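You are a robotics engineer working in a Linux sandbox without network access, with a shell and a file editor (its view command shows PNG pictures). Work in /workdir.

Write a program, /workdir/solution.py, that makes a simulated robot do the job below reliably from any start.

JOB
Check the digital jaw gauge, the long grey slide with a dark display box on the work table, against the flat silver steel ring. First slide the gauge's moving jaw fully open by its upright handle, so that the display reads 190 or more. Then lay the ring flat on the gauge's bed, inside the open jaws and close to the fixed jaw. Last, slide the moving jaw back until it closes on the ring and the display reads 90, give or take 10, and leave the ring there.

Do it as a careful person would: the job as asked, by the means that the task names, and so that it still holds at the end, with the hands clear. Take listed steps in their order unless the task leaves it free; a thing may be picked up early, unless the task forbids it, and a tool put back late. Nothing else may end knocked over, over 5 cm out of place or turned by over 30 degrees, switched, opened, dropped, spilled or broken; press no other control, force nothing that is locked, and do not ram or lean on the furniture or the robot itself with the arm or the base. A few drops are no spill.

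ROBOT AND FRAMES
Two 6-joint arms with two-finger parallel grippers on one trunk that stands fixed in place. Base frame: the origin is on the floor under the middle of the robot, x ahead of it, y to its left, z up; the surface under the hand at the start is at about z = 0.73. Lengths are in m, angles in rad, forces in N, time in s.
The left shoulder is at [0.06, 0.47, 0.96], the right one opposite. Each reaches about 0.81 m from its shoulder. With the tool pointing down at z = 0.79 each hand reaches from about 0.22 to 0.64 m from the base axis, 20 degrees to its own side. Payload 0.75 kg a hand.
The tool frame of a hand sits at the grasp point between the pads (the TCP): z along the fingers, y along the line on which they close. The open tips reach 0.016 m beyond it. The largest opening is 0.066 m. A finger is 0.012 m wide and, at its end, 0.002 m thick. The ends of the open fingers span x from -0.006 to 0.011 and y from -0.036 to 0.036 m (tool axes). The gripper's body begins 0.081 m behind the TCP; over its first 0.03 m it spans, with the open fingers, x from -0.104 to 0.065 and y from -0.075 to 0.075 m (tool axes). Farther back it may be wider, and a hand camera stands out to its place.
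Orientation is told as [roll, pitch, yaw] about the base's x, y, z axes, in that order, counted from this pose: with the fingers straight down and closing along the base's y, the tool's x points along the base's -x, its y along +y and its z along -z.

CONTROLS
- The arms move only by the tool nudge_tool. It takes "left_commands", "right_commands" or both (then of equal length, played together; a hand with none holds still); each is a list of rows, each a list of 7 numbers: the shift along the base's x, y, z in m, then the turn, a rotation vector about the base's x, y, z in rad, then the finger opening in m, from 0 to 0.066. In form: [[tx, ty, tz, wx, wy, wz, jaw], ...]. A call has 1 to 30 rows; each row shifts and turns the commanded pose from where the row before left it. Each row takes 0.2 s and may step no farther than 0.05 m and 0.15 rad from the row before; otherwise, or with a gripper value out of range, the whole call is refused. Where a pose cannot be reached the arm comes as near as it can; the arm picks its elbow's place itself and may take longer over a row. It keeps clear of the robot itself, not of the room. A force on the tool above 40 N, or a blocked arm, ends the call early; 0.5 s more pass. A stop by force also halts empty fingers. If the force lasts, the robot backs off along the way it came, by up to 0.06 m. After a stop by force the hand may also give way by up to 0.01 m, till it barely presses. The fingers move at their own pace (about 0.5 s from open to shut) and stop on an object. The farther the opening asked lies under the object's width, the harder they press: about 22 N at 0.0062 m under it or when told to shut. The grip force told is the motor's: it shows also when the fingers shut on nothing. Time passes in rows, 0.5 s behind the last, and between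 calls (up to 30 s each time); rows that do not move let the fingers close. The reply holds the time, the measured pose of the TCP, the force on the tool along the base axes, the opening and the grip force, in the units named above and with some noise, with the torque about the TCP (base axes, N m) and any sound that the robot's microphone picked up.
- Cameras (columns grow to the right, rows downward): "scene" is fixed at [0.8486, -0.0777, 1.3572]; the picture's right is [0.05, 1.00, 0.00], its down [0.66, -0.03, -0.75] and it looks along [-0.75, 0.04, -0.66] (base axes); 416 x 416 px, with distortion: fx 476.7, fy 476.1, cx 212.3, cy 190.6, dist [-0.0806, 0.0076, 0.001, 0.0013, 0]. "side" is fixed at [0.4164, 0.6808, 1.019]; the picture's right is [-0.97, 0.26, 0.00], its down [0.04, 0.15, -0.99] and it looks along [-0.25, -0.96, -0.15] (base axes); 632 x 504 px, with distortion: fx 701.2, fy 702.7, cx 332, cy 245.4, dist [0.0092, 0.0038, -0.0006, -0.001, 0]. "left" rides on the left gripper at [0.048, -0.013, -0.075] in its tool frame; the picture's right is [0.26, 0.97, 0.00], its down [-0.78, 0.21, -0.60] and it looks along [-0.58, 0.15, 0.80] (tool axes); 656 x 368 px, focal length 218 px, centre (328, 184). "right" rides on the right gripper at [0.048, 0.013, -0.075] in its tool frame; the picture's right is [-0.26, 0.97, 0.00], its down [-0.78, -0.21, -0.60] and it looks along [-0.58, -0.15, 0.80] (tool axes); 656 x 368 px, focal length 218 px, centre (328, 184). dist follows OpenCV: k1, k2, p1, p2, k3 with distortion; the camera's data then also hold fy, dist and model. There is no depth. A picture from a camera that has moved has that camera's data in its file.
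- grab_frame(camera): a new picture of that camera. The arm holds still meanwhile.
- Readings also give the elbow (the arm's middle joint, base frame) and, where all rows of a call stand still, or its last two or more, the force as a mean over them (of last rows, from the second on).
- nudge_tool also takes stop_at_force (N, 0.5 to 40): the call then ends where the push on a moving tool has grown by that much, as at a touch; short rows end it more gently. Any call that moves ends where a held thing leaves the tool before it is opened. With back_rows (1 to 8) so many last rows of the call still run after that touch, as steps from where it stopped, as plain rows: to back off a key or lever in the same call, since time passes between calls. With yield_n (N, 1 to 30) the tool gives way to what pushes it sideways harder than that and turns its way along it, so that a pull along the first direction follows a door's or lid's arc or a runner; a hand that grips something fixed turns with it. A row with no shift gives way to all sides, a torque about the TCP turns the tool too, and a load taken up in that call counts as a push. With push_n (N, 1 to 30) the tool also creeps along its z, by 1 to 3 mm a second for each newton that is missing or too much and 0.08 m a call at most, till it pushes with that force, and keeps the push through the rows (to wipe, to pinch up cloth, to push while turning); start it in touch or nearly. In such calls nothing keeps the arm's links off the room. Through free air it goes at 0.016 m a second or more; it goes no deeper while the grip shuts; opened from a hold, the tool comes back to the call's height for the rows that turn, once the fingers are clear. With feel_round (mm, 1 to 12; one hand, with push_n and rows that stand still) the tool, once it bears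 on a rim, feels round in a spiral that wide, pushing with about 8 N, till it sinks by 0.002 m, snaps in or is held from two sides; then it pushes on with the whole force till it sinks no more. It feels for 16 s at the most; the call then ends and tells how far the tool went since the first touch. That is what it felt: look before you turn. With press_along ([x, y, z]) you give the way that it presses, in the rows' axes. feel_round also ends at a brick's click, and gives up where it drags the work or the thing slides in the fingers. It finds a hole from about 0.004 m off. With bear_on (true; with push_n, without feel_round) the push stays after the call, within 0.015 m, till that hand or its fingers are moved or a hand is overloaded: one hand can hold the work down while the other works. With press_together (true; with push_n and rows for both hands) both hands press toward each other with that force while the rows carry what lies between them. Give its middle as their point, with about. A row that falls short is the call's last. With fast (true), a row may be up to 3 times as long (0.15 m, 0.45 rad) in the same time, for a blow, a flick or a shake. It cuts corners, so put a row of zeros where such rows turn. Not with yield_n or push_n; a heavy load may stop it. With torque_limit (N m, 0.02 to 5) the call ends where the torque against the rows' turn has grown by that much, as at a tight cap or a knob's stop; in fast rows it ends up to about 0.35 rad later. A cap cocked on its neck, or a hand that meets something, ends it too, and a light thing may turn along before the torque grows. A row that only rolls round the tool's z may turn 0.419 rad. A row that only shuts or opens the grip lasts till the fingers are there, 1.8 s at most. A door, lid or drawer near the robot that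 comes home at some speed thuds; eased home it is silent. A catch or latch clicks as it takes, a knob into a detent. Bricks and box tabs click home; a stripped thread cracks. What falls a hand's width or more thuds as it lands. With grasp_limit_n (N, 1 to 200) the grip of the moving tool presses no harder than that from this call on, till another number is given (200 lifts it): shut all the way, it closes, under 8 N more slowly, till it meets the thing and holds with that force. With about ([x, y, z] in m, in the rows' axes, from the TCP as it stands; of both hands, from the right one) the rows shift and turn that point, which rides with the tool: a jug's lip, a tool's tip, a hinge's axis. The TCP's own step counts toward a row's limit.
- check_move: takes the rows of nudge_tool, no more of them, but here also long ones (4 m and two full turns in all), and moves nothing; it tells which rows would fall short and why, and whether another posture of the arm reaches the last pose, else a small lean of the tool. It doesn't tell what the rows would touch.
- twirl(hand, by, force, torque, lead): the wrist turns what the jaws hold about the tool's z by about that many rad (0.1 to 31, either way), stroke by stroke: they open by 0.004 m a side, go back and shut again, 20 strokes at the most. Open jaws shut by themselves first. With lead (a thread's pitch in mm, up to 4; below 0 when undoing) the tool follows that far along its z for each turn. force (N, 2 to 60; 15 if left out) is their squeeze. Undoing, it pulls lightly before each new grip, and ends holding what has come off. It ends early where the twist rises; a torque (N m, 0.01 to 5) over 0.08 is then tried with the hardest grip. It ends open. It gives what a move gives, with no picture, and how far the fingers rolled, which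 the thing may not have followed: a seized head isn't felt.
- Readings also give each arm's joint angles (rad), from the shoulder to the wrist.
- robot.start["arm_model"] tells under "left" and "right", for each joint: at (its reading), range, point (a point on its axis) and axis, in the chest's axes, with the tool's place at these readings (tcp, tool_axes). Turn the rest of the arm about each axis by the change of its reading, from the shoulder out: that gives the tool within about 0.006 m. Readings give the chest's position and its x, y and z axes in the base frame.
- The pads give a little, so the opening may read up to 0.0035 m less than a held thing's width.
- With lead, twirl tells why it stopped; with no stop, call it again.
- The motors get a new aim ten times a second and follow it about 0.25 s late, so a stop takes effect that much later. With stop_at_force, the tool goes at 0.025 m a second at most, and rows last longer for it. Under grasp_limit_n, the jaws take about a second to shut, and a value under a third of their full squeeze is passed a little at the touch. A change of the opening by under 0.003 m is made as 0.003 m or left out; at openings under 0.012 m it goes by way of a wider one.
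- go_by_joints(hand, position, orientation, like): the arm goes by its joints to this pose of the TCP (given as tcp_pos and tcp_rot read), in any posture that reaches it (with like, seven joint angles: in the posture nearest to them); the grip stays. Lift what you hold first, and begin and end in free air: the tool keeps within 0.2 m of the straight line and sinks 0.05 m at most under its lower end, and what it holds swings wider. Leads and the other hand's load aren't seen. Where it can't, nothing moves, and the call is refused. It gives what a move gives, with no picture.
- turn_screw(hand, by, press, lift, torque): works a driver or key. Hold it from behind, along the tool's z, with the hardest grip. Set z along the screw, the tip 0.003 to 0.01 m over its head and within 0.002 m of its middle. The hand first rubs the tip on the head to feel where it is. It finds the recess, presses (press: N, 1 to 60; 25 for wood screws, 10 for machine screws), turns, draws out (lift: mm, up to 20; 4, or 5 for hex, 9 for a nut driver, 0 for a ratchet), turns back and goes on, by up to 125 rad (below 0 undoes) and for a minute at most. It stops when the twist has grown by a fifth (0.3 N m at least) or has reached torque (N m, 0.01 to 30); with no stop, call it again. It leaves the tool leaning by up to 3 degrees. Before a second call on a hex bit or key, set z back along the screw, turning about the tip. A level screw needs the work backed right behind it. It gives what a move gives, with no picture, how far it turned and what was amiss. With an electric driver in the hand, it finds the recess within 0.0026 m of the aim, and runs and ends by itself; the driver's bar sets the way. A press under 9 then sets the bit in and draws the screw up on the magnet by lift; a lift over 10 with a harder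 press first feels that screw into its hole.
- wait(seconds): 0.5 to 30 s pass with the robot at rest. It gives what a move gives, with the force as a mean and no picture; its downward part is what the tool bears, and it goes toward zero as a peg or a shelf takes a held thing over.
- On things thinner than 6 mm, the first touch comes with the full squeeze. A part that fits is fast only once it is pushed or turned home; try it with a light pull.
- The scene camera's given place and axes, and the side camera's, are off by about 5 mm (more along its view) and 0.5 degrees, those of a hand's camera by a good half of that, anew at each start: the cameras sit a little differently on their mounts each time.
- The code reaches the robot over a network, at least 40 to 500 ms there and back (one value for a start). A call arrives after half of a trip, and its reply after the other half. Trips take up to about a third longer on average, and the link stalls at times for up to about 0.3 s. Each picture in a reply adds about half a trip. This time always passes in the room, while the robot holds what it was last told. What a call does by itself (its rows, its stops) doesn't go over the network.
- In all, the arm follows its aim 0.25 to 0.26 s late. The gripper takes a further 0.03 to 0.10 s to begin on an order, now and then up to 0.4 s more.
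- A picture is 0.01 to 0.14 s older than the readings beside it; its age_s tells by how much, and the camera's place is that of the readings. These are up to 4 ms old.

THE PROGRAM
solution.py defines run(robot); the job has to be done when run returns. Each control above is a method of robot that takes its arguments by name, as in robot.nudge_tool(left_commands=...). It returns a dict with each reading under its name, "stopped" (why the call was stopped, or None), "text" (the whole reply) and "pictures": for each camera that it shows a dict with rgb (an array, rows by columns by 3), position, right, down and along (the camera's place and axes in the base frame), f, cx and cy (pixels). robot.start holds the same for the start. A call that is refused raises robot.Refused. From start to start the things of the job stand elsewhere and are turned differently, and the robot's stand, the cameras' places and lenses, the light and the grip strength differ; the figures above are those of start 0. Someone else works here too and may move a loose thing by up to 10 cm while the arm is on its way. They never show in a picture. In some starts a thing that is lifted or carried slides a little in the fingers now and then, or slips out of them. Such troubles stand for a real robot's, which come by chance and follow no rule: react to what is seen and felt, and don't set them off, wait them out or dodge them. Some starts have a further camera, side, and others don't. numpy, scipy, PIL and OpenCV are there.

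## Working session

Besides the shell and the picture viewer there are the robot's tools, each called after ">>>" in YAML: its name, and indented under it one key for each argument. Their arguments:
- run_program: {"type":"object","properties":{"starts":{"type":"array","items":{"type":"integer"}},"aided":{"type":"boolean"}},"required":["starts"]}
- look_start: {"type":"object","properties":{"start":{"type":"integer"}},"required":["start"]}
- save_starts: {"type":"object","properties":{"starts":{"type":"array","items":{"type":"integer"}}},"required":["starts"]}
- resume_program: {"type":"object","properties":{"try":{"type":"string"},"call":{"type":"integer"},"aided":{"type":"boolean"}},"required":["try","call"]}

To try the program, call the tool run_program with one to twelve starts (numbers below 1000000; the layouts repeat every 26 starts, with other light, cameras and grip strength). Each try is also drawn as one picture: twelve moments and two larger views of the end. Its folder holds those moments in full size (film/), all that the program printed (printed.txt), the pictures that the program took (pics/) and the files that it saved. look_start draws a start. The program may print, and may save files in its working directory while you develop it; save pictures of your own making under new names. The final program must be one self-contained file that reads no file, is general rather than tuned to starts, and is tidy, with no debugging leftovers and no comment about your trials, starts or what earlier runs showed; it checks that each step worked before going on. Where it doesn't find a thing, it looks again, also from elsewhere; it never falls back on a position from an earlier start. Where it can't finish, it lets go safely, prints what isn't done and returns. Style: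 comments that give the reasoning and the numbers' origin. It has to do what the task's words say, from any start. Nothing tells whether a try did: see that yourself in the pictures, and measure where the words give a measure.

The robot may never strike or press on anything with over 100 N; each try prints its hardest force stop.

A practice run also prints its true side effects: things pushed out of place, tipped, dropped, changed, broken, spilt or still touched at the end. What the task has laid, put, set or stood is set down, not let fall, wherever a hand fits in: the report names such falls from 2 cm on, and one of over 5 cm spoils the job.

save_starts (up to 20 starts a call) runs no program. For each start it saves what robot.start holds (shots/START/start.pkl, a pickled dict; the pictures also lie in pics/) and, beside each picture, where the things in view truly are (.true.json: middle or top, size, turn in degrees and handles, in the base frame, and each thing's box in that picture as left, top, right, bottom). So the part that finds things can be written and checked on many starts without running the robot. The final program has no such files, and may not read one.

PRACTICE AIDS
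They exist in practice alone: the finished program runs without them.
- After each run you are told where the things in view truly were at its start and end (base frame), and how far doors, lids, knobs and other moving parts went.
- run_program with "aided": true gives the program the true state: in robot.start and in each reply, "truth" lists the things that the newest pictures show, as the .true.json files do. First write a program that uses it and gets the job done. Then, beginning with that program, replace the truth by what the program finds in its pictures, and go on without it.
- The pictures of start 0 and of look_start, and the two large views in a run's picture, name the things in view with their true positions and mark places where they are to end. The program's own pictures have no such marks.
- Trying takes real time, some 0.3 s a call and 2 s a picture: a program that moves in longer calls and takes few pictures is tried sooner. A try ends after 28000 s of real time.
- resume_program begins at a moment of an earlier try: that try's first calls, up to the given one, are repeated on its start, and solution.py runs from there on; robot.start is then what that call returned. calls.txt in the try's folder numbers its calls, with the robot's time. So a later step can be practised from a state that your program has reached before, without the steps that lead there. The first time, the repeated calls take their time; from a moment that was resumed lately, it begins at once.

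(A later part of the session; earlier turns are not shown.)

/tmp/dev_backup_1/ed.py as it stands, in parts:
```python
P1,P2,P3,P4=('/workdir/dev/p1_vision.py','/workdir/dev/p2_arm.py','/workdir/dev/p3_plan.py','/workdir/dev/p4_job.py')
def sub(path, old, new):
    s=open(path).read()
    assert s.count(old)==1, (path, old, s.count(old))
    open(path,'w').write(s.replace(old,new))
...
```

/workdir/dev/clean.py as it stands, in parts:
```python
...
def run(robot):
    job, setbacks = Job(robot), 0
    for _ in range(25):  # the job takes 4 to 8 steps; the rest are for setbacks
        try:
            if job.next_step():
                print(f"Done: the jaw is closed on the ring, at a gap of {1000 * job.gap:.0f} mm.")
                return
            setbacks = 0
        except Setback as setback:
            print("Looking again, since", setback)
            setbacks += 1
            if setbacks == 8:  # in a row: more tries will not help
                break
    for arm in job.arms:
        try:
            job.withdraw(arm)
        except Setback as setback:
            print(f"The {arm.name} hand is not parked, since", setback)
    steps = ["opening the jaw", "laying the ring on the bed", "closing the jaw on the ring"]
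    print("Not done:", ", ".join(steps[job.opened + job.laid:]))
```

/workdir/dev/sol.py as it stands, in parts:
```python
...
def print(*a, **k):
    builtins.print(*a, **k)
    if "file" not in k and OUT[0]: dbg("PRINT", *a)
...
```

```bash
cd /workdir && cat dev/p1_vision.py; cat dev/shim.py; cat dev/g.sh; cat dev/ed.py; cat dev/build.py
```

```text
"""Check the jaw gauge against the ring: open the jaw, lay the ring on the bed, close the jaw.

The arms are soft and their readings are degrees off, so nothing is done blind: the outlines of
the gauge and the ring are fitted to the pictures, and that tells where each hand truly is.
Lengths are in m and angles in rad.
"""
from collections import namedtuple
from contextlib import suppress

import cv2
import numpy as np
from scipy.ndimage import maximum_filter
from scipy.spatial.transform import Rotation

UP = np.array([0.0, 0.0, 1.0])
TABLE = 0.73  # height of the work table, from the task

# The gauge, measured in pictures. Its frame: origin on the bed at the middle of the fixed jaw's
# face, u the way the jaw opens, v towards the display box, z up. Boxes are (u0, u1, v0, v1, z0, z1).
BED_HEIGHT = 0.022
BED = (-0.023, 0.2745, -0.055, 0.0545, -BED_HEIGHT, 0.0)
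FIXED_JAW = (-0.0238, 0.0, -0.0395, 0.0395, 0.0, 0.0475)
MOVING_JAW = (0.0008, 0.0248, -0.0395, 0.0395, 0.0, 0.0475)  # with the jaws shut
DISPLAY_BOX = (-0.0238, 0.1045, 0.056, 0.0995, -BED_HEIGHT, 0.063)
DISPLAY = (0.0154, 0.0856, 0.064, 0.092, 0.0644, 0.0644)
RULER = (-0.0095, 0.2107, -0.055, -0.041, 0.0, 0.0)
KNOB_U, KNOB_RADIUS, KNOB_Z, STEM_RADIUS = 0.0174, 0.0133, (0.069, 0.083), 0.0058
FULL_GAP = 0.2  # the slide's travel; the display shows the gap in mm

# The ring: 90 mm across, as the task has it; bore and height measured in pictures.
RING_OUTER, RING_INNER, RING_HEIGHT = 0.045, 0.025, 0.018
RING_CHAMFER = 0.0004  # so much smaller its top face looks
RING_MASS = 0.62  # kg, for that volume of steel

# A finger in the tool frame, y counted outwards from half the opening: the corners of its
# outline as the hand's camera sees it, and two convex bodies that cover the whole of it.
FINGER_OUTLINE = np.array([[0.0158, 0.017, -0.02], [0.0084, 0.0005, 0.0163],
                           [-0.0015, 0.0003, 0.016], [-0.0201, 0.0053, -0.035]])
FINGER_BODIES = (
    np.vstack([FINGER_OUTLINE[1:3], [[0.019, 0.024, -0.036], [0.02, 0.003, -0.04],
                                     [-0.03, 0.008, -0.062], [-0.03, 0.025, -0.062]]]),
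    np.array([[x, y, z] for y in (0.003, 0.026) for x, z in (
        (0.018, -0.036), (0.029, -0.047), (0.028, -0.058), (0.018, -0.075),
        (-0.025, -0.065), (-0.025, -0.09))]))


# ---------------------------------------------------------------------------------- geometry

def unit(v):
    return v / np.maximum(np.linalg.norm(v, axis=-1, keepdims=True), 1e-12)


def bearing(v):
    return np.arctan2(v[..., 1], v[..., 0])


def turn(vector):
    return Rotation.from_rotvec(vector).as_matrix()


def turn_vector(matrix):
    return Rotation.from_matrix(matrix).as_rotvec()


def tipped(normal):
    """The least turn that takes the vertical to this normal."""
    return turn(unit(np.cross(UP, normal)) * np.arccos(np.clip(normal[2], -1, 1)))


class Pose(namedtuple("Pose", "p R")):
    """A place and three axes (the columns of R)."""

    def out(self, points):
        return np.asarray(points) @ self.R.T + self.p

    def into(self, points):
        return (np.asarray(points) - self.p) @ self.R

    def times(self, other):
        return Pose(self.out(other.p), self.R @ other.R)

    def inverse(self):
        return Pose(-self.p @ self.R, self.R.T)

    def shifted(self, by):
        return Pose(self.p + by, self.R)

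    def apart(self, other):
        """Distance and angle to another pose."""
        return np.linalg.norm(self.p - other.p), np.linalg.norm(turn_vector(self.R.T @ other.R))


# ---------------------------------------------------------------------------------- outlines
# An outline is an array with a row for each point on an edge: place (3), direction (3), tone
# (+1 if the edge is brighter on its left, -1 if darker, 0 if unknown, as on bare metal) and
# whether it slides with the moving jaw.

Solid = namedtuple("Solid", "foot z0 z1 tone slides")  # an upright prism on a convex foot


def block(box, tone, u=0.0, slides=0):
    u0, u1, v0, v1, z0, z1 = box
    return Solid(np.array([[u0, v0], [u1, v0], [u1, v1], [u0, v1]]) + [u, 0], z0, z1, tone, slides)


def circle(radius, count):
    angles = (np.arange(count) + 0.5) * 2 * np.pi / count
    return radius * np.c_[np.cos(angles), np.sin(angles), np.zeros(count)]


def gauge_solids(gap):
    """The gauge's parts; with no gap given, only those that stand still."""
    solids = [block(BED, 0), block(FIXED_JAW, 0), block(DISPLAY_BOX, -1)]
    if gap is not None:
        middle = [gap + KNOB_U, 0]
        solids += [block(MOVING_JAW, 0, gap, 1),
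                   Solid(circle(1.02 * KNOB_RADIUS, 16)[:, :2] + middle, *KNOB_Z, -1, 1),
                   Solid(circle(1.08 * STEM_RADIUS, 8)[:, :2] + middle, MOVING_JAW[5], KNOB_Z[0], -1, 1)]
    return solids


def faces(solid):
    """Outward normals and offsets of the sides, the top and the bottom."""
    way = unit(np.roll(solid.foot, -1, 0) - solid.foot)
    sides = np.c_[way[:, 1], -way[:, 0], np.zeros(len(way))]
    return np.vstack([sides, UP, -UP]), np.r_[(sides[:, :2] * solid.foot).sum(1), solid.z1, -solid.z0]


def hidden(points, eye, solids):
    """Which points lie behind the solids. These are taken 1 mm smaller, to spare their own edges."""
    behind = np.zeros(len(points), bool)
    for solid in solids:
        normals, offsets = faces(solid)
        a, b = points @ normals.T - offsets + 0.001, normals @ eye - offsets + 0.001
        with np.errstate(all="ignore"):
            t = a / (a - b)
        enter = np.where(a > 0, np.where(b < a, t, np.inf), 0).max(1)
        behind |= enter < np.where((a <= 0) & (b > 0), t, 1).min(1)
    return behind


def edge(a, b, tone, slides=0, step=0.004):
    count = max(1, round(np.linalg.norm(b - a) / step))
    along = (np.arange(count)[:, None] + 0.5) / count
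    return np.hstack([a + along * (b - a), np.tile(np.r_[unit(b - a), tone, slides], (count, 1))])


def top_edges(solid, step=0.004):
    corners = np.c_[solid.foot, np.full(len(solid.foot), solid.z1)]
    return [edge(a, b, solid.tone, solid.slides, step) for a, b in zip(corners, np.roll(corners, -1, 0))]


def solid_edges(solid, eye):
    """A solid's silhouette; on metal also the edges between faces, which shine differently."""
    normals, offsets = faces(solid)
    front, n = normals @ eye > offsets, len(solid.foot)
    low, high = (np.c_[solid.foot, np.full(n, z)] for z in (solid.z0, solid.z1))
    edges = []
    for i in range(n):
        j = (i + 1) % n
        for a, b, left, right in ((high[i], high[j], n, i), (low[i], low[j], i, n + 1), (low[j], high[j], i, j)):
            if front[left] != front[right] or (front[left] and solid.tone == 0):
                edges.append(edge(a, b, solid.tone if front[left] else -solid.tone, solid.slides))
    return edges


def placed(outline, pose):
    return np.hstack([pose.out(outline[:, :3]), outline[:, 3:6] @ pose.R.T, outline[:, 6:]])


def gauge_outline(gauge, gap, eye):
    """The edges of the gauge that can be seen from eye."""
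    eye, solids = gauge.into(eye), gauge_solids(gap)
    outline = np.vstack([e for s in solids for e in solid_edges(s, eye)]
                        + top_edges(block(DISPLAY, 1)) + top_edges(block(RULER, 1)))
    return placed(outline[~hidden(outline[:, :3], eye, solids)], gauge)


def round_edge(radius, z, tone, count):
    points = circle(radius, count)
    return np.hstack([points + z * UP, unit(np.cross(UP, points)), np.tile([tone, 0], (count, 1))])


def ring_outline(ring, eye, tone):
    """The ring's edges seen from eye; its frame lies in the middle of its top face.

    Against the table the top is the brighter (tone 1); against the bed it may be either (0).
    """
    eye = ring.into(eye)
    outer, inner = round_edge(RING_OUTER, -RING_HEIGHT, 0, 32), round_edge(RING_INNER, -RING_HEIGHT, 0, 20)
    # The lower edges show where the outer wall faces the eye, and through the bore.
    facing = (unit(outer[:, :2]) * (eye - outer[:, :3])[:, :2]).sum(1) > 0.15 * eye[2]
    at_top = inner[:, :3] + (eye - inner[:, :3]) * RING_HEIGHT / (eye[2] + RING_HEIGHT)
    through = np.linalg.norm(at_top[:, :2], axis=1) < RING_INNER - 0.003
    return placed(np.vstack([round_edge(RING_OUTER - RING_CHAMFER, 0, tone, 72),
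                             round_edge(RING_INNER, 0, -tone, 56), outer[facing], inner[through]]), ring)


def ring_solid(ring):
    return Solid((circle(RING_OUTER + 0.004, 16) + ring.p)[:, :2], ring.p[2] - RING_HEIGHT, ring.p[2], 0, 0)


def finger_points(points, opening, side):
    return (points + [0, opening / 2, 0]) * [1, side, 1]


def finger_outline(opening):
    edges = []
    for side in (1, -1):
        corners = finger_points(FINGER_OUTLINE, opening, side)
        edges += [edge(a, b, -side, step=0.002) for a, b in zip(corners, corners[1:])]
    return np.vstack(edges)


# ---------------------------------------------------------------------------------- pictures

def camera_pose(picture):
    axes = np.array([picture[k] for k in ("right", "down", "along")], float).T
    return Pose(np.array(picture["position"], float), Rotation.from_matrix(axes).as_matrix())


def slopes_of(tone, blur):
    """The tone's gradient, scaled so that on an edge it equals the edge's contrast."""
    down, right = np.gradient(cv2.GaussianBlur(tone, (0, 0), blur))
    return np.stack([right, down], -1) * np.float32(2.5 * np.hypot(blur, 0.8))


def edginess(slope, normal, tone):
    """1 on a clear edge of this direction and tone, about 0 on plain or random ground.

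    A contrast of 7 % counts half: more than grain, less than metal against metal.
    """
    across = slope[..., 0] * normal[..., 0] + slope[..., 1] * normal[..., 1]
    total = slope[..., 0] ** 2 + slope[..., 1] ** 2
    score = (2 * across ** 2 - total) / (total + 0.07 ** 2)
    return np.where(across * tone < 0, -0.5 * np.abs(score), score)


class View:
    """A picture, the pose of its camera, and a mask of the pixels that nothing known covers."""

    def __init__(self, picture, pose):
        self.pose, self.dist = pose, picture.get("dist")
        self.focal = np.array([picture["f"], picture.get("fy", picture["f"])])
        self.centre = np.array([picture["cx"], picture["cy"]]) - 0.5
        # Logarithms make contrast independent of the light; blue against red lifts steel off wood.
        log = np.log(picture["rgb"].astype(np.float32) + 20)
        self.tone = log.mean(2) + 0.8 * (log[..., 2] - log[..., 0])
        self.slopes = {blur: slopes_of(self.tone, blur) for blur in (0.9, 1.5, 2.5)}
        self.clear = np.zeros(self.tone.shape, np.uint8)
        self.clear[3:-3, 3:-3] = 1

    def project(self, points):
        q = self.pose.into(points)
        xy = q[..., :2] / np.maximum(q[..., 2:], 1e-3)
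        if self.dist is not None:
            k1, k2, p1, p2, k3 = self.dist
            x, y = xy[..., 0], xy[..., 1]
            r = np.minimum(x * x + y * y, 1.0)
            radial = 1 + r * (k1 + r * (k2 + r * k3))
            xy = np.stack([x * radial + 2 * p1 * x * y + p2 * (r + 2 * x * x),
                           y * radial + 2 * p2 * x * y + p1 * (r + 2 * y * y)], -1)
        return np.where(q[..., 2:] > 0.005, np.clip(xy * self.focal + self.centre, -9e3, 9e3), -1e4)

    def index(self, pixels):
        height, width = self.clear.shape
        return (np.clip(pixels[..., 1] + 0.5, 0, height - 1).astype(int),
                np.clip(pixels[..., 0] + 0.5, 0, width - 1).astype(int))

    def shows(self, points):
        return self.clear[self.index(self.project(points))] > 0

    def normals(self, points, ways):
        along = unit(self.project(points + 1e-4 * ways) - self.project(points))
        return np.stack([along[..., 1], -along[..., 0]], -1)

    def cover(self, points):
        """Leaves out the pixels of a convex body, and 5 more round it."""
        pixels = self.project(points)
        pixels = pixels[pixels[:, 0] > -1e4]
        if len(pixels) > 2:
            hull = cv2.convexHull(pixels.round().astype(np.int32))
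            cv2.fillConvexPoly(self.clear, hull, 0)
            cv2.polylines(self.clear, [hull], True, 0, 10)

    def sample(self, image, pixels):
        pixels = pixels.astype(np.float32)
        return cv2.remap(image, pixels[..., 0], pixels[..., 1], cv2.INTER_LINEAR, borderMode=cv2.BORDER_REPLICATE)

    def match(self, points, ways, tones, reach):
        """For each point: pixel, normal, distance to the best edge across it, and that edge's worth."""
        pixels, normals = self.project(points), self.normals(points, ways)
        offsets = np.arange(-reach, reach + 0.1, 0.5)
        at = pixels[:, None] + offsets[:, None] * normals[:, None]
        slope, tones = self.sample(self.slopes[0.9], at), tones[:, None]
        across = (slope * normals[:, None]).sum(-1)
        strength = np.where(tones == 0, np.abs(across), across * tones)
        worth = np.clip(edginess(slope, normals[:, None], tones), 0, 1) * self.clear[self.index(at)]
        worth[:, 1:-1] *= (strength[:, 1:-1] >= strength[:, :-2]) & (strength[:, 1:-1] > strength[:, 2:])
        worth[:, [0, -1]] = 0
        merit = worth * np.sqrt(np.clip(strength, 0, 0.6)) * np.exp(-(offsets / reach) ** 2)
        i, k = np.arange(len(points)), np.clip(merit.argmax(1), 1, len(offsets) - 2)
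        a, b, c = strength[i, k - 1], strength[i, k], strength[i, k + 1]
        between = np.clip(0.5 * (c - a) / np.maximum(2 * b - a - c, 1e-6), -0.5, 0.5)
        return pixels, normals, offsets[k] + 0.5 * between, worth[i, k]


# motion: how the outline had to be moved; slide: how far its sliding part had to go besides;
# hits: for each point in view, how well it lies on an edge (0 to 1).
Fit = namedtuple("Fit", "motion slide hits")


def fit(view, outline, pivot, doubt, slide_way=np.zeros(3)):
    """Lays an outline on a picture's edges.

    doubt holds the standard deviations of the shift (3), the turn about pivot (3) and the slide.
    Random trials within it find the right basin; least squares on the edges then finishes.
    """
    doubt = np.maximum(doubt, 1e-6)
    random = np.random.default_rng(0)
    few = outline[::max(1, len(outline) // 150)]
    normals = view.normals(few[:, :3], few[:, 3:6])

    def moved(rows, x):
        points = rows[:, :3] - pivot + x[:, 6, None, None] * rows[:, 7:] * slide_way
        return points @ turn(x[:, 3:6]).transpose(0, 2, 1) + pivot + x[:, None, :3]

    def scores(x, blur):
        at = view.index(view.project(moved(few, x)))
        score = edginess(view.slopes[blur][at], normals, few[:, 6]) * view.clear[at]
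        return score.mean(1) - 0.003 * ((x / doubt) ** 2).sum(1)

    trials = random.normal(size=(3000, 7)) * doubt
    trials = trials[np.argsort(-scores(trials, 2.5))[:40]]
    for share, blur in ((0.3, 2.5), (0.15, 1.5), (0.07, 1.5)):
        near = trials[:, None] + random.normal(size=(len(trials), 30, 7)) * doubt * share
        near[:, 0] = trials
        score = scores(near.reshape(-1, 7), blur).reshape(len(trials), -1)
        order = np.argsort(-score.max(1))[:len(trials) // 2]
        trials = near[order, score[order].argmax(1)]

    best, best_merit = None, -np.inf
    for x in np.vstack([trials, np.zeros(7)]):
        for reach in (7, 5, 4, 3, 2.5, 2.5):  # pixels
            points = moved(outline, x + np.vstack([np.zeros(7), 1e-5 * np.eye(7)]))
            pixels, across, miss, worth = view.match(
                points[0], outline[:, 3:6] @ turn(x[3:6]).T, outline[:, 6], reach)
            rates = ((view.project(points[1:]) - pixels) * across).sum(-1).T / 1e-5
            step = np.zeros(7)
            for _ in range(3):
                # Neighbouring points err together, so each counts as if 2 pixels uncertain.
                weight = worth / (1 + ((miss - rates @ step) / (0.35 * reach)) ** 2) / 2.0 ** 2
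                firmness = rates.T @ (weight[:, None] * rates) + np.diag(doubt ** -2)
                step = np.linalg.solve(firmness, rates.T @ (weight * miss) - x / doubt ** 2)
            x = x + step
        # An edge is hit within 1.5 pixels or, from close by, within the 1 mm that it is rounded off.
        slack = np.maximum(1.5, 0.001 * view.focal[0] / np.linalg.norm(points[0] - view.pose.p, axis=1))
        hits = np.where(view.shows(points[0]), worth * np.exp(-((miss - rates @ step) / slack) ** 2), np.nan)
        merit = np.nansum(hits - 0.25) - 0.5 * ((x / doubt) ** 2).sum()
        if merit > best_merit:
            motion = Pose(pivot + x[:3] - turn(x[3:6]) @ pivot, turn(x[3:6]))
            best, best_merit = Fit(motion, x[6], hits), merit
    return best


def quality(hits, least):
    """The share of an outline that lies on edges; with fewer than least points in view it falls."""
    return np.nansum(hits) / max(np.isfinite(hits).sum(), least)


def sweep(view, outline, height, yaws, count):
    """Tries a level outline all over the table, in views from above; gives the best poses."""
    cell, pad = 0.003, 110
    xs, ys = np.arange(0.05, 0.85, cell), np.arange(-0.8, 0.8, cell)  # all that the arms can reach
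    x, y = np.meshgrid(xs, ys)
    levels, level_of = np.unique(outline[:, 2], return_inverse=True)
    plans = []
    for z in levels:
        pixels = view.project(np.stack([x, y, np.full(x.shape, height + z)], -1))
        plans.append(slopes_of(view.sample(view.tone, pixels), 1.0) * view.clear[view.index(pixels)][..., None])
    # Points of one straight edge share their map of scores.
    _, firsts, kind_of = np.unique(outline[:, 2:7].round(6), axis=0, return_index=True, return_inverse=True)
    best, best_yaw = np.full(x.shape, -np.inf), np.zeros(x.shape)
    for yaw in yaws:
        rows = placed(outline, Pose(np.zeros(3), turn(yaw * UP)))
        total = np.zeros(x.shape, np.float32)
        for kind, first in enumerate(firsts):
            left = np.cross(UP, rows[first, 3:6]).astype(np.float32)
            score = np.pad(edginess(plans[level_of[first]], left, np.float32(rows[first, 6])), pad)
            for i, j in (rows[kind_of.ravel() == kind, :2] / cell).round().astype(int) + pad:
                total += score[j:j + len(ys), i:i + len(xs)]
        best_yaw[total > best] = yaw
        best = np.maximum(best, total)
    peaks = np.argwhere((best == maximum_filter(best, 15)) & (best > 0))
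    peaks = sorted(peaks, key=lambda at: -best[tuple(at)])[:count]
    return [Pose(np.array([xs[i], ys[j], height]), turn(best_yaw[j, i] * UP)) for j, i in peaks]


def find_gauge(view):
    """The gauge anywhere in a view, as (quality, pose). It stands level on the table."""
    marks = np.vstack([e for box in (BED, DISPLAY) for e in top_edges(block(box, 1), 0.012)]
                      + top_edges(block(DISPLAY_BOX[:5] + DISPLAY[5:], -1), 0.02))
    best = 0.0, None
    for pose in sweep(view, marks, TABLE + BED_HEIGHT, np.radians(np.arange(0, 360, 4)), 4):
        found = fit(view, gauge_outline(pose, None, view.pose.p), pose.out([0.1, 0.03, 0]),
                    np.array([0.006, 0.006, 0.006, 0.015, 0.015, 0.04, 0]))
        if quality(found.hits, 150) > best[0]:
            p, axes = found.motion.times(pose)
            best = quality(found.hits, 150), Pose(np.r_[p[:2], pose.p[2]], turn(bearing(axes[:, 0]) * UP))
    return best


def find_gap(view, gauge):
    """The opening of the jaws at which the moving jaw best meets a view's edges, as (quality, gap)."""
    def worth(gap):
        rows = gauge_outline(gauge, gap, view.pose.p)
        rows = rows[rows[:, 7] > 0]
        at = view.index(view.project(rows[:, :3]))
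        normals = view.normals(rows[:, :3], rows[:, 3:6])
        return np.mean(edginess(view.slopes[0.9][at], normals, rows[:, 6]) * view.clear[at])

    return max((worth(gap), gap) for gap in np.arange(0, FULL_GAP + 0.001, 0.002))


def lies_on_bed(ring, gauge):
    """Whether the ring is level, within 6 degrees, and at the bed's height, within 6 mm."""
    u, v, z = gauge.into(ring.p)
    return BED[0] < u < BED[1] and BED[2] < v < BED[3] and abs(z - RING_HEIGHT) < 0.006 and ring.R[2, 2] > np.cos(0.1)


def settled(ring, gauge, eye):
    """A ring that is seen about level on the display box, the bed or the table lies exactly so.

    A picture tells the way to it far better than the distance, so it is moved along the line of sight.
    """
    for u0, u1, v0, v1, _, top in (DISPLAY_BOX, BED, (-9, 9, -9, 9, -9, -BED_HEIGHT)):
        height = gauge.p[2] + top + RING_HEIGHT
        place = eye + (ring.p - eye) * (height - eye[2]) / (ring.p[2] - eye[2])
        u, v, _ = gauge.into(place)
        if u0 < u < u1 and v0 < v < v1 and abs(ring.p[2] - height) < 0.015 and ring.R[2, 2] > np.cos(0.1):
            return Pose(place, np.eye(3))
    return ring


def fit_ring(view, ring, gauge, gap, shift, tilt):
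    """The ring near a given pose, as (quality, pose); shift and tilt tell how far off that may be."""
    u, v, z = gauge.into(ring.p)
    over_bed = BED[0] < u < BED[1] + RING_OUTER and abs(v) < BED[3] + RING_OUTER and z > 0.005
    outline = ring_outline(ring, view.pose.p, 0 if over_bed else 1)
    behind = hidden(gauge.into(outline[:, :3]), gauge.into(view.pose.p), gauge_solids(gap))
    if behind.mean() > 0.7:
        return 0.0, ring
    found = fit(view, outline[~behind], ring.p, np.r_[shift * np.ones(3), tilt, tilt, 0, 0])
    hits = np.full(len(outline), np.nan)
    hits[~behind] = found.hits
    p, axes = found.motion.times(ring)
    # Other round things match one circle, so the worse of the top's two counts.
    return min(quality(hits[:72], 40), quality(hits[72:128], 28)), Pose(p, tipped(axes[:, 2]))


def find_ring(view, gauge, gap):
    """The ring anywhere on the table or the bed, or fallen onto the display box, as (quality, pose)."""
    marks = np.vstack([round_edge(RING_OUTER, 0, 1, 24), round_edge(RING_INNER, 0, -1, 24)])
    guesses = sweep(view, marks, TABLE + RING_HEIGHT, [0.0], 4)
    # On the gauge it shows little contrast and the jaws hide a part, so all places there are tried.
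    places = [(u, v, 0) for v in (0, -0.02, -0.04) for u in np.arange(RING_OUTER, gap - RING_OUTER + 0.012, 0.018)]
    places += [(u, v, DISPLAY_BOX[5]) for v in (0.066, 0.086) for u in np.arange(*DISPLAY_BOX[:2], 0.018)]
    guesses += [Pose(gauge.out(place) + RING_HEIGHT * UP, np.eye(3)) for place in places]
    best = 0.0, None
    for guess in guesses:
        best = max(best, fit_ring(view, guess, gauge, gap, 0.005, 0.06), key=lambda found: found[0])
        if best[0] > 0.75:  # nothing else comes near that
            break
    return best


# ---------------------------------------------------------------------------------- development only
import pickle, time, traceback
np.set_printoptions(linewidth=220, suppress=True, precision=4)
STATE = {"t": 0.0, "truth": {}}
def mm(v): return np.round(np.asarray(v) * 1000, 1)
OUT = [None]
def dbg(*a): print("%6.1f" % STATE["t"], *a, file=OUT[0], flush=True)
import builtins
def print(*a, **k):
    builtins.print(*a, **k)
    if "file" not in k and OUT[0]: dbg("PRINT", *a)
def truth(gauge):
    T = STATE["truth"]
    if "jaw gauge bed" not in T: return ""
    b = T["jaw gauge bed"]; R = turn(np.radians(b["yaw"]) * UP); g = Pose(np.array(b["top"]) - 0.055 * R[:, 0], R)
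    s = ""
    if "ring gauge" in T: s += " TRUE ring %s tilt %s" % (mm(g.into(np.array(T["ring gauge"]["centre"]) + 0.009 * UP)), T["ring gauge"].get("tilt"))
    if "sliding gauge jaw" in T: s += " gap %.1f" % (200 - 1000 * T["sliding gauge jaw"].get("now", np.nan))
    return s
class Spy:
    def __init__(s, robot):
        s.r, s.start, s.Refused, s.L = robot, robot.start, robot.Refused, [("start", {}, robot.start)]
        s.note(robot.start)
    def note(s, rep):
        STATE["t"] = rep.get("time_s", STATE["t"])
        for t in rep.get("truth") or []: STATE["truth"][t["name"]] = t
    def __getattr__(s, name):
        def call(**kw):
            rep = getattr(s.r, name)(**kw); s.L.append((name, kw, rep)); s.note(rep)
            if name == "nudge_tool":
                h = "left" if "left_commands" in kw else "right"
                extra = [l for l in rep["text"].split("\n") if not l.startswith(("left", "right", "chest", "time_s", "stops so far"))]
                dbg("    #%d" % (len(s.L) - 1), h, rep[h + "_tcp_pos"], "F", rep[h + "_wrist_force"], "w", rep[h + "_width"], rep[h + "_finger_force"], *extra)
            else: dbg("    #%d" % (len(s.L) - 1), name, kw)
            return rep
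        return call
if "run" in globals():
    real_run = run
    def run(robot):
        spy = Spy(robot); OUT[0] = open("dbg.txt", "w")
        try: real_run(spy)
        finally:
            if SAVE_LOG: pickle.dump(spy.L, open("log.pkl", "wb"))
SAVE_LOG = True
#!/bin/bash
# usage: g.sh run [pattern]
grep -E "${2:-stroke|leg ask|carry \[|drag|PRINT|survey}" /workdir/runs/$1/dbg.txt | sed -e 's/  */ /g' | cut -c1-${3:-170}
P1,P2,P3,P4=('/workdir/dev/p1_vision.py','/workdir/dev/p2_arm.py','/workdir/dev/p3_plan.py','/workdir/dev/p4_job.py')
def sub(path, old, new):
    s=open(path).read()
    assert s.count(old)==1, (path, old, s.count(old))
    open(path,'w').write(s.replace(old,new))
def between(path, a, b, new):
    "replace from the start of a up to (not including) b; b=None: to the end"
    s=open(path).read()
    assert s.count(a)==1, (path,a,s.count(a))
    i=s.index(a); j=len(s) if b is None else s.index(b,i+1)
    open(path,'w').write(s[:i]+new+s[j:])
import sys, re
parts=['p1_vision','p2_arm','p3_plan','p4_job']
import os
src=''.join(open(f'/workdir/dev/{p}.py').read() for p in parts if os.path.exists(f'/workdir/dev/{p}.py'))
dev=src+open('/workdir/dev/shim.py').read()
open('/workdir/dev/sol.py','w').write(dev)
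clean=''.join(l for l in src.splitlines(True) if not l.rstrip().endswith('# DBG'))
open('/workdir/dev/clean.py','w').write(clean)
if len(sys.argv)>1:
    open('/workdir/solution.py','w').write(clean if sys.argv[1]=='clean' else dev)
print(len(clean.splitlines()),'lines')
```

```bash
cd /workdir && ls -d runs/025* ; for d in runs/025*117* runs/025*118*; do echo $d; ls $d; cat $d/printed.txt | head -40; done
```

```text
runs/025_start116
runs/025_start117
runs/025_start118
runs/025_start119
runs/025_start120
runs/025_start121
runs/025_start122
runs/025_start123
runs/025_start124
runs/025_start125
runs/025_start126
runs/025_start127
runs/025_start117
calls.txt
film
film.png
pics
printed.txt
solution.py
Looking again, since the ring is not where it was
Looking again, since the ring is not where it was
Looking again, since the ring is not where it was
Looking again, since the ring is not where it was
Looking again, since the ring is not where it was
Looking again, since the ring is not where it was
Looking again, since the ring is not where it was
Looking again, since the ring is not where it was
Traceback (most recent call last):
  File "solution.py", line 1260, in run
    print("Not done:", ", ".join(steps[job.opened + job.laid:]))
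                                 ~~~~~^^^^^^^^^^^^^^^^^^^^^^^^
TypeError: slice indices must be integers or None or have an __index__ method
runs/025_start118
calls.txt
film
film.png
pics
printed.txt
solution.py
Looking again, since stopped in row 2 (right hand): the force on the tool passed its limit at 46 N (the readings are from after the stop); the commanded pose is now the measured one
Looking again, since stopped in row 2 (right hand): the force on the tool passed its limit at 40 N (the readings are from after the stop); the commanded pose is now the measured one
Looking again, since stopped in row 2 (right hand): the force on the tool passed its limit at 47 N (the readings are from after the stop); the commanded pose is now the measured one
Looking again, since stopped in row 2 (right hand): the force on the tool passed its limit at 40 N (the readings are from after the stop); the commanded pose is now the measured one
Looking again, since stopped in row 2 (right hand): the force on the tool passed its limit at 40 N (the readings are from after the stop); the commanded pose is now the measured one
Looking again, since stopped in row 2 (right hand): the force on the tool passed its limit at 42 N (the readings are from after the stop); the commanded pose is now the measured one
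Looking again, since stopped in row 2 (right hand): the force on the tool passed its limit at 40 N (the readings are from after the stop); the commanded pose is now the measured one
Looking again, since stopped in row 2 (right hand): the force on the tool passed its limit at 55 N (the readings are from after the stop); the commanded pose is now the measured one
Traceback (most recent call last):
  File "solution.py", line 1260, in run
    print("Not done:", ", ".join(steps[job.opened + job.laid:]))
                                 ~~~~~^^^^^^^^^^^^^^^^^^^^^^^^
TypeError: slice indices must be integers or None or have an __index__ method
```

```bash
cd /workdir && python3 - <<'E'
import sys; sys.path.insert(0,'dev')
from ed import *
sub(P4,'''    steps = ["opening the jaw", "laying the ring on the bed", "closing the jaw on the ring"]
    print("Not done:", ", ".join(steps[job.opened + job.laid:]))''','''    steps = (("opening the jaw", job.opened), ("laying the ring on the bed", job.laid), ("closing the jaw", False))
    print("Not done:", ", ".join(step for step, done in steps if not done))''')
E
python3 dev/build.py dev
```

```text
1260 lines
```

>>> run_program:
  starts: [117,118,123]
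  aided: true

```text
start 117: the program ran to its end; ended at 233 s after 60 calls; force stops 0; side effects: none; picture: runs/026_start117/film.png
truly, at the start (base frame, m): sliding gauge jaw middle [0.499, -0.148, 0.782], slid to 0.19 (shut 0.0, open 0.2); ring gauge middle [0.222, -0.045, 0.739], turned 0.0 degrees; jaw gauge bed top [0.491, -0.117, 0.752], turned 103.0 degrees; aluminium blank middle [0.344, -0.318, 0.801], turned 90.0 degrees; nylon blank middle [0.367, -0.413, 0.801], turned 90.0 degrees; blank tray middle [0.414, -0.402, 0.745], turned 103.0 degrees; aluminium blank middle [0.389, -0.509, 0.801], turned 90.0 degrees; digital kitchen scale middle [0.375, 0.246, 0.739], turned 103.0 degrees; steel v-block middle [0.657, -0.386, 0.758], turned 107.0 degrees; digital kitchen scale tare button middle [0.446, 0.319, 0.749], slid to -0.0 (shut 0.0, open 0.002); chip brush middle [0.178, 0.343, 0.738], turned -177.0 degrees; stepped pin middle [0.579, 0.253, 0.792], turned 90.0 degrees; brass slug middle [0.666, -0.117, 0.75], turned 90.0 degrees
truly, at the end (base frame, m): sliding gauge jaw middle [0.455, 0.037, 0.782], slid to -0.0 (shut 0.0, open 0.2); ring gauge middle [0.222, -0.045, 0.739], turned 0.0 degrees; jaw gauge bed top [0.491, -0.117, 0.752], turned 103.0 degrees; nylon blank middle [0.367, -0.413, 0.801], turned 90.0 degrees; aluminium blank middle [0.389, -0.509, 0.801], turned 90.0 degrees; aluminium blank middle [0.344, -0.318, 0.801], turned 90.0 degrees; blank tray middle [0.414, -0.402, 0.745], turned 103.0 degrees; rubber stamp middle [0.452, 0.49, 0.769], turned 103.0 degrees; chip brush middle [0.178, 0.343, 0.738], turned -177.0 degrees; digital kitchen scale tare button middle [0.446, 0.319, 0.749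], slid to -0.0 (shut 0.0, open 0.002); ink pad middle [0.391, 0.619, 0.738], turned 103.0 degrees; green parts bin middle [0.466, -0.667, 0.765], turned 105.0 degrees; digital kitchen scale middle [0.375, 0.246, 0.739], turned 103.0 degrees
truly, parts that move: sliding gauge jaw slides from 0 (shut) to 200 (open) mm: 190 at the start, -0 to 190 on the way, -0 at the end; digital kitchen scale tare button slides from 0 (shut) to 2 (open) mm: -0 at the start, -0 to -0 on the way, -0 at the end; small spray bottle trigger turns from 0 (shut) to 20 (open) degrees: -0 at the start, -0 to -0 on the way, -0 at the end
Looking again, since the ring is not where it was
Looking again, since the ring is not where it was
Looking again, since the ring is not where it was
Looking again, since the ring is not where it was
Looking again, since the ring is not where it was
Looking again, since the ring is not where it was
Looking again, since the ring is not where it was
Looking again, since the ring is not where it was
Not done: laying the ring on the bed, closing the jaw

start 118: the program ran to its end; ended at 361 s after 204 calls; force stops 8, the hardest at 52 N; side effects: none; picture: runs/026_start118/film.png
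truly, at the start (base frame, m): sliding gauge jaw middle [0.499, -0.198, 0.782], slid to 0.19 (shut 0.0, open 0.2); ring gauge middle [0.252, -0.099, 0.739], turned 0.0 degrees; jaw gauge bed top [0.491, -0.167, 0.752], turned 103.0 degrees; aluminium blank middle [0.344, -0.368, 0.801], turned 90.0 degrees; digital kitchen scale middle [0.375, 0.196, 0.739], turned 103.0 degrees; nylon blank middle [0.367, -0.463, 0.801], turned 90.0 degrees; digital kitchen scale tare button middle [0.446, 0.269, 0.749], slid to -0.0 (shut 0.0, open 0.002); stepped pin middle [0.579, 0.203, 0.792], turned 90.0 degrees; blank tray middle [0.414, -0.452, 0.745], turned 103.0 degrees; aluminium blank middle [0.389, -0.559, 0.801], turned 90.0 degrees; aluminium blank middle [0.661, -0.014, 0.793], turned 90.0 degrees; stepped pin middle [0.67, 0.121, 0.792], turned 90.0 degrees; chip brush middle [0.178, 0.293, 0.738], turned -177.0 degrees; steel v-block middle [0.657, -0.436, 0.758], turned 107.0 degrees; brass slug middle [0.666, -0.167, 0.75], turned 90.0 degrees; steel slug middle [0.752, -0.27, 0.755], turned 90.0 degrees
truly, at the end (base frame, m): sliding gauge jaw middle [0.455, -0.013, 0.782], slid to -0.0 (shut 0.0, open 0.2); ring gauge middle [0.252, -0.099, 0.739], turned 0.0 degrees; jaw gauge bed top [0.491, -0.167, 0.752], turned 103.0 degrees; nylon blank middle [0.367, -0.463, 0.801], turned 90.0 degrees; aluminium blank middle [0.344, -0.368, 0.801], turned 90.0 degrees; aluminium blank middle [0.389, -0.559, 0.801], turned 90.0 degrees; blank tray middle [0.414, -0.452, 0.745], turned 103.0 degrees; rubber stamp middle [0.452, 0.44, 0.769], turned 103.0 degrees; ink pad middle [0.391, 0.569, 0.738], turned 103.0 degrees; chip brush middle [0.178, 0.293, 0.738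], turned -177.0 degrees; digital kitchen scale tare button middle [0.446, 0.269, 0.749], slid to -0.0 (shut 0.0, open 0.002); digital kitchen scale middle [0.375, 0.196, 0.739], turned 103.0 degrees; green parts bin middle [0.466, -0.717, 0.765], turned 105.0 degrees; batch card middle [0.537, 0.645, 0.73], turned 107.0 degrees; marker pen middle [0.603, 0.496, 0.739], turned 163.0 degrees
truly, parts that move: sliding gauge jaw slides from 0 (shut) to 200 (open) mm: 190 at the start, -0 to 190 on the way, -0 at the end; digital kitchen scale tare button slides from 0 (shut) to 2 (open) mm: -0 at the start, -0 to -0 on the way, -0 at the end; small spray bottle trigger turns from 0 (shut) to 20 (open) degrees: -0 at the start, -0 to -0 on the way, -0 at the end
Looking again, since stopped in row 2 (right hand): the force on the tool passed its limit at 43 N (the readings are from after the stop); the commanded pose is now the measured one
Looking again, since stopped in row 2 (right hand): the force on the tool passed its limit at 40 N (the readings are from after the stop); the commanded pose is now the measured one
Looking again, since stopped in row 2 (right hand): the force on the tool passed its limit at 44 N (the readings are from after the stop); the commanded pose is now the measured one
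Looking again, since stopped in row 2 (right hand): the force on the tool passed its limit at 43 N (the readings are from after the stop); the commanded pose is now the measured one
Looking again, since stopped in row 2 (right hand): the force on the tool passed its limit at 52 N (the readings are from after the stop); the commanded pose is now the measured one
Looking again, since stopped in row 2 (right hand): the force on the tool passed its limit at 40 N (the readings are from after the stop); the commanded pose is now the measured one
Looking again, since stopped in row 2 (right hand): the force on the tool passed its limit at 44 N (the readings are from after the stop); the commanded pose is now the measured one
Looking again, since stopped in row 2 (right hand): the force on the tool passed its limit at 40 N (the readings are from after the stop); the commanded pose is now the measured one
Not done: laying the ring on the bed, closing the jaw

start 123: the program ran to its end; ended at 287 s after 172 calls; force stops 5, the hardest at 40 N; side effects: none; picture: runs/026_start123/film.png
truly, at the start (base frame, m): sliding gauge jaw middle [0.499, -0.048, 0.782], slid to 0.19 (shut 0.0, open 0.2); ring gauge middle [0.287, 0.035, 0.739], turned -1.0 degrees; jaw gauge bed top [0.491, -0.017, 0.752], turned 103.0 degrees; aluminium blank middle [0.344, -0.218, 0.801], turned 90.0 degrees; nylon blank middle [0.367, -0.313, 0.801], turned 90.0 degrees; blank tray middle [0.414, -0.302, 0.745], turned 103.0 degrees; aluminium blank middle [0.389, -0.409, 0.801], turned 90.0 degrees; digital kitchen scale middle [0.375, 0.346, 0.739], turned 103.0 degrees; brass slug middle [0.666, -0.017, 0.75], turned 90.0 degrees; digital kitchen scale tare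 button middle [0.446, 0.419, 0.749], slid to -0.0 (shut 0.0, open 0.002); stepped pin middle [0.579, 0.353, 0.792], turned 90.0 degrees; steel v-block middle [0.657, -0.286, 0.758], turned 107.0 degrees; aluminium blank middle [0.661, 0.136, 0.793], turned 90.0 degrees; chip brush middle [0.178, 0.444, 0.738], turned -177.0 degrees
truly, at the end (base frame, m): sliding gauge jaw middle [0.48, 0.029, 0.782], slid to 0.1104 (shut 0.0, open 0.2); ring gauge middle [0.5, -0.025, 0.761], turned -82.0 degrees; jaw gauge bed top [0.491, -0.017, 0.752], turned 103.0 degrees; aluminium blank middle [0.389, -0.409, 0.801], turned 90.0 degrees; chip brush middle [0.178, 0.444, 0.738], turned -177.0 degrees; nylon blank middle [0.367, -0.313, 0.801], turned 90.0 degrees; digital kitchen scale middle [0.375, 0.346, 0.739], turned 103.0 degrees; digital kitchen scale tare button middle [0.446, 0.419, 0.749], slid to -0.0 (shut 0.0, open 0.002); aluminium blank middle [0.344, -0.218, 0.801], turned 90.0 degrees; green parts bin middle [0.466, -0.567, 0.765], turned 105.0 degrees; blank tray middle [0.414, -0.302, 0.745], turned 103.0 degrees; stepped pin middle [0.579, 0.353, 0.792], turned 90.0 degrees
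truly, parts that move: sliding gauge jaw slides from 0 (shut) to 200 (open) mm: 190 at the start, -0 to 190 on the way, 110.4 at the end; digital kitchen scale tare button slides from 0 (shut) to 2 (open) mm: -0 at the start, -0 to -0 on the way, -0 at the end
Looking again, since the left arm has fallen short
Looking again, since stopped in row 3 (right hand): the force on the tool passed its limit at 40 N (the readings are from after the stop); the commanded pose is now the measured one
Looking again, since stopped in row 3 (right hand): the force on the tool passed its limit at 40 N (the readings are from after the stop); the commanded pose is now the measured one
Looking again, since stopped in row 3 (right hand): the force on the tool passed its limit at 40 N (the readings are from after the stop); the commanded pose is now the measured one
Looking again, since stopped in row 3 (right hand): the force on the tool passed its limit at 40 N (the readings are from after the stop); the commanded pose is now the measured one
Looking again, since stopped in row 3 (right hand): the force on the tool passed its limit at 40 N (the readings are from after the stop); the commanded pose is now the measured one
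Done: the jaw is closed on the ring, at a gap of 90 mm.
```

```bash
cd /workdir && sed -e 's/  */ /g' runs/026_start117/dbg.txt | cut -c1-230 | grep -v follow | sed -n 1,200p | awk '/survey ring/{n++} n>=2 && n<=3'; ls runs/026_start117/pics | head -40
```

```text
 51.4 survey ring q 0.96 [187.2 246.6 -3.2] [ 0.2228 -0.0353 0.7488] tilt [13.4 1.5] gap 200.5 TRUE ring [185.7 245.9 -4. ] tilt 0 gap 200.0
 51.4 option 9.1 own 9.1 right -1 True [55. -2. 18.] lean -15 yaw -180 -> 20
 51.4 option 8.2 own 2.4 right -1 False [156.2 232.6 -4. ] lean -20 yaw -180 -> -180
 51.4 option 7.8 own 2.4 right -1 False [124.7 218.2 -4. ] lean -20 yaw -180 -> -180
 51.4 option 6.8 own 2.6 right -1 False [ 93.1 203.8 -4. ] lean -20 yaw -180 -> -180
 51.4 option 7.5 own 3.4 right -1 False [ 61.6 189.4 -4. ] lean -15 yaw -170 -> -170
 51.4 option 8.9 own 4.7 right 1 False [ 30. 175. -4.] lean -10 yaw -180 -> -180
 51.4 option 9.1 own 9.1 right -1 True [55. -2. 18.] lean -15 yaw -180 -> 20
 51.4 option 11.1 own 2.4 right -1 False [200.8 219. -4. ] lean -20 yaw -180 -> -180
 51.4 option 11.7 own 2.4 right -1 False [213.9 191. -4. ] lean -20 yaw -180 -> -180
 51.4 option 18.8 own 2.8 left 1 False [226.9 163. -4. ] lean -20 yaw -180 -> -180
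 51.4 option 21.5 own 4.7 right -1 False [240. 135. -4.] lean -10 yaw -180 -> -180
 67.2 #30 right [0.2842, -0.0848, 0.9172] F [-10.8, -14.0, -3.5] w 0.0449 0.0
 67.2 #31 grab_frame {'camera': 'right'}
 67.2 register q 0.00 n 0 move [0. 0. 0.] [0. 0. 0.] gap 200.5 TRUE ring [185.7 245.9 -4. ] tilt 0 gap 200.0
 67.2 ring q 0.92 [205.1 246.4 8.3] tilt [ 42.1 -42.4] moved [-3.3 17. 12.3] TRUE ring [185.7 245.9 -4. ] tilt 0 gap 200.0
 67.2 PRINT Looking again, since the ring is not where it was
 74.1 #32 right [0.2854, -0.4783, 1.0289] F [-8.9, 0.8, -8.4] w 0.0659 0.1
 74.1 #33 grab_frame {'camera': 'scene'}
 74.1 register q 0.67 n 695 move [0.1 0. 1.3] [ 3.4 -5.2 0.8] gap None TRUE ring [185.7 245.9 -4. ] tilt 0 gap 200.0
 74.1 survey gap q 0.60 200.0
 74.1 register q 0.67 n 829 move [ 0.1 -0. 0.1] [ 0.1 -1.5 -0.3] gap 200.5 TRUE ring [185.7 245.9 -4. ] tilt 0 gap 200.0
 74.1 survey ring q 0.96 [187.2 246.6 -3.2] [ 0.2229 -0.0352 0.7488] tilt [13.4 1.4] gap 200.5 TRUE ring [185.7 245.9 -4. ] tilt 0 gap 200.0
 74.1 option 9.1 own 9.1 right -1 True [55. -2. 18.] lean -15 yaw -180 -> 20
 74.1 option 8.2 own 2.4 right -1 False [156.2 232.6 -4. ] lean -20 yaw -180 -> -180
 74.1 option 7.8 own 2.4 right -1 False [124.7 218.2 -4. ] lean -20 yaw -180 -> -180
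 74.1 option 6.8 own 2.6 right -1 False [ 93.1 203.8 -4. ] lean -20 yaw -180 -> -180
 74.1 option 7.5 own 3.4 right -1 False [ 61.6 189.4 -4. ] lean -15 yaw -170 -> -170
 74.1 option 8.9 own 4.7 right 1 False [ 30. 175. -4.] lean -10 yaw -180 -> -180
 74.1 option 9.1 own 9.1 right -1 True [55. -2. 18.] lean -15 yaw -180 -> 20
 74.1 option 11.1 own 2.4 right -1 False [200.9 219. -4. ] lean -20 yaw -180 -> -180
 74.1 option 11.7 own 2.4 right -1 False [213.9 191. -4. ] lean -20 yaw -180 -> -180
 74.1 option 18.8 own 2.8 left 1 False [227. 163. -4.] lean -20 yaw -180 -> -180
 74.1 option 21.5 own 4.7 right -1 False [240. 135. -4.] lean -10 yaw -180 -> -180
 88.8 #34 right [0.2819, -0.0827, 0.9169] F [-11.0, -14.5, -1.8] w 0.0449 0.1
 88.8 #35 grab_frame {'camera': 'right'}
 88.8 register q 0.00 n 0 move [0. 0. 0.] [0. 0. 0.] gap 200.5 TRUE ring [185.7 245.9 -4. ] tilt 0 gap 200.0
 88.8 ring q 0.91 [205.1 245.9 8.3] tilt [ 40.7 -40.2] moved [-2.8 17.1 12.3] TRUE ring [185.7 245.9 -4. ] tilt 0 gap 200.0
 88.8 PRINT Looking again, since the ring is not where it was
 95.6 #36 right [0.2848, -0.4776, 1.0285] F [-8.0, 0.9, -7.9] w 0.0659 0.0
 95.6 #37 grab_frame {'camera': 'scene'}
 95.6 register q 0.67 n 695 move [0.1 0. 1.3] [ 3.4 -5.1 0.6] gap None TRUE ring [185.7 245.9 -4. ] tilt 0 gap 200.0
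 95.6 survey gap q 0.59 200.0
 95.6 register q 0.67 n 829 move [ 0.1 -0. 0.1] [ 0.1 -1.6 -0.3] gap 200.5 TRUE ring [185.7 245.9 -4. ] tilt 0 gap 200.0
000_left.json
000_left.png
000_right.json
000_right.png
000_scene.json
000_scene.png
000_side.json
000_side.png
006_scene.json
006_scene.png
009_right.json
009_right.png
011_right.json
011_right.png
014_right.json
014_right.png
017_right.json
017_right.png
020_right.json
020_right.png
022_right.json
022_right.png
025_right.json
025_right.png
027_right.json
027_right.png
029_right.json
029_right.png
036_scene.json
036_scene.png
039_right.json
039_right.png
042_scene.json
042_scene.png
045_right.json
045_right.png
048_scene.json
048_scene.png
051_right.json
051_right.png
```

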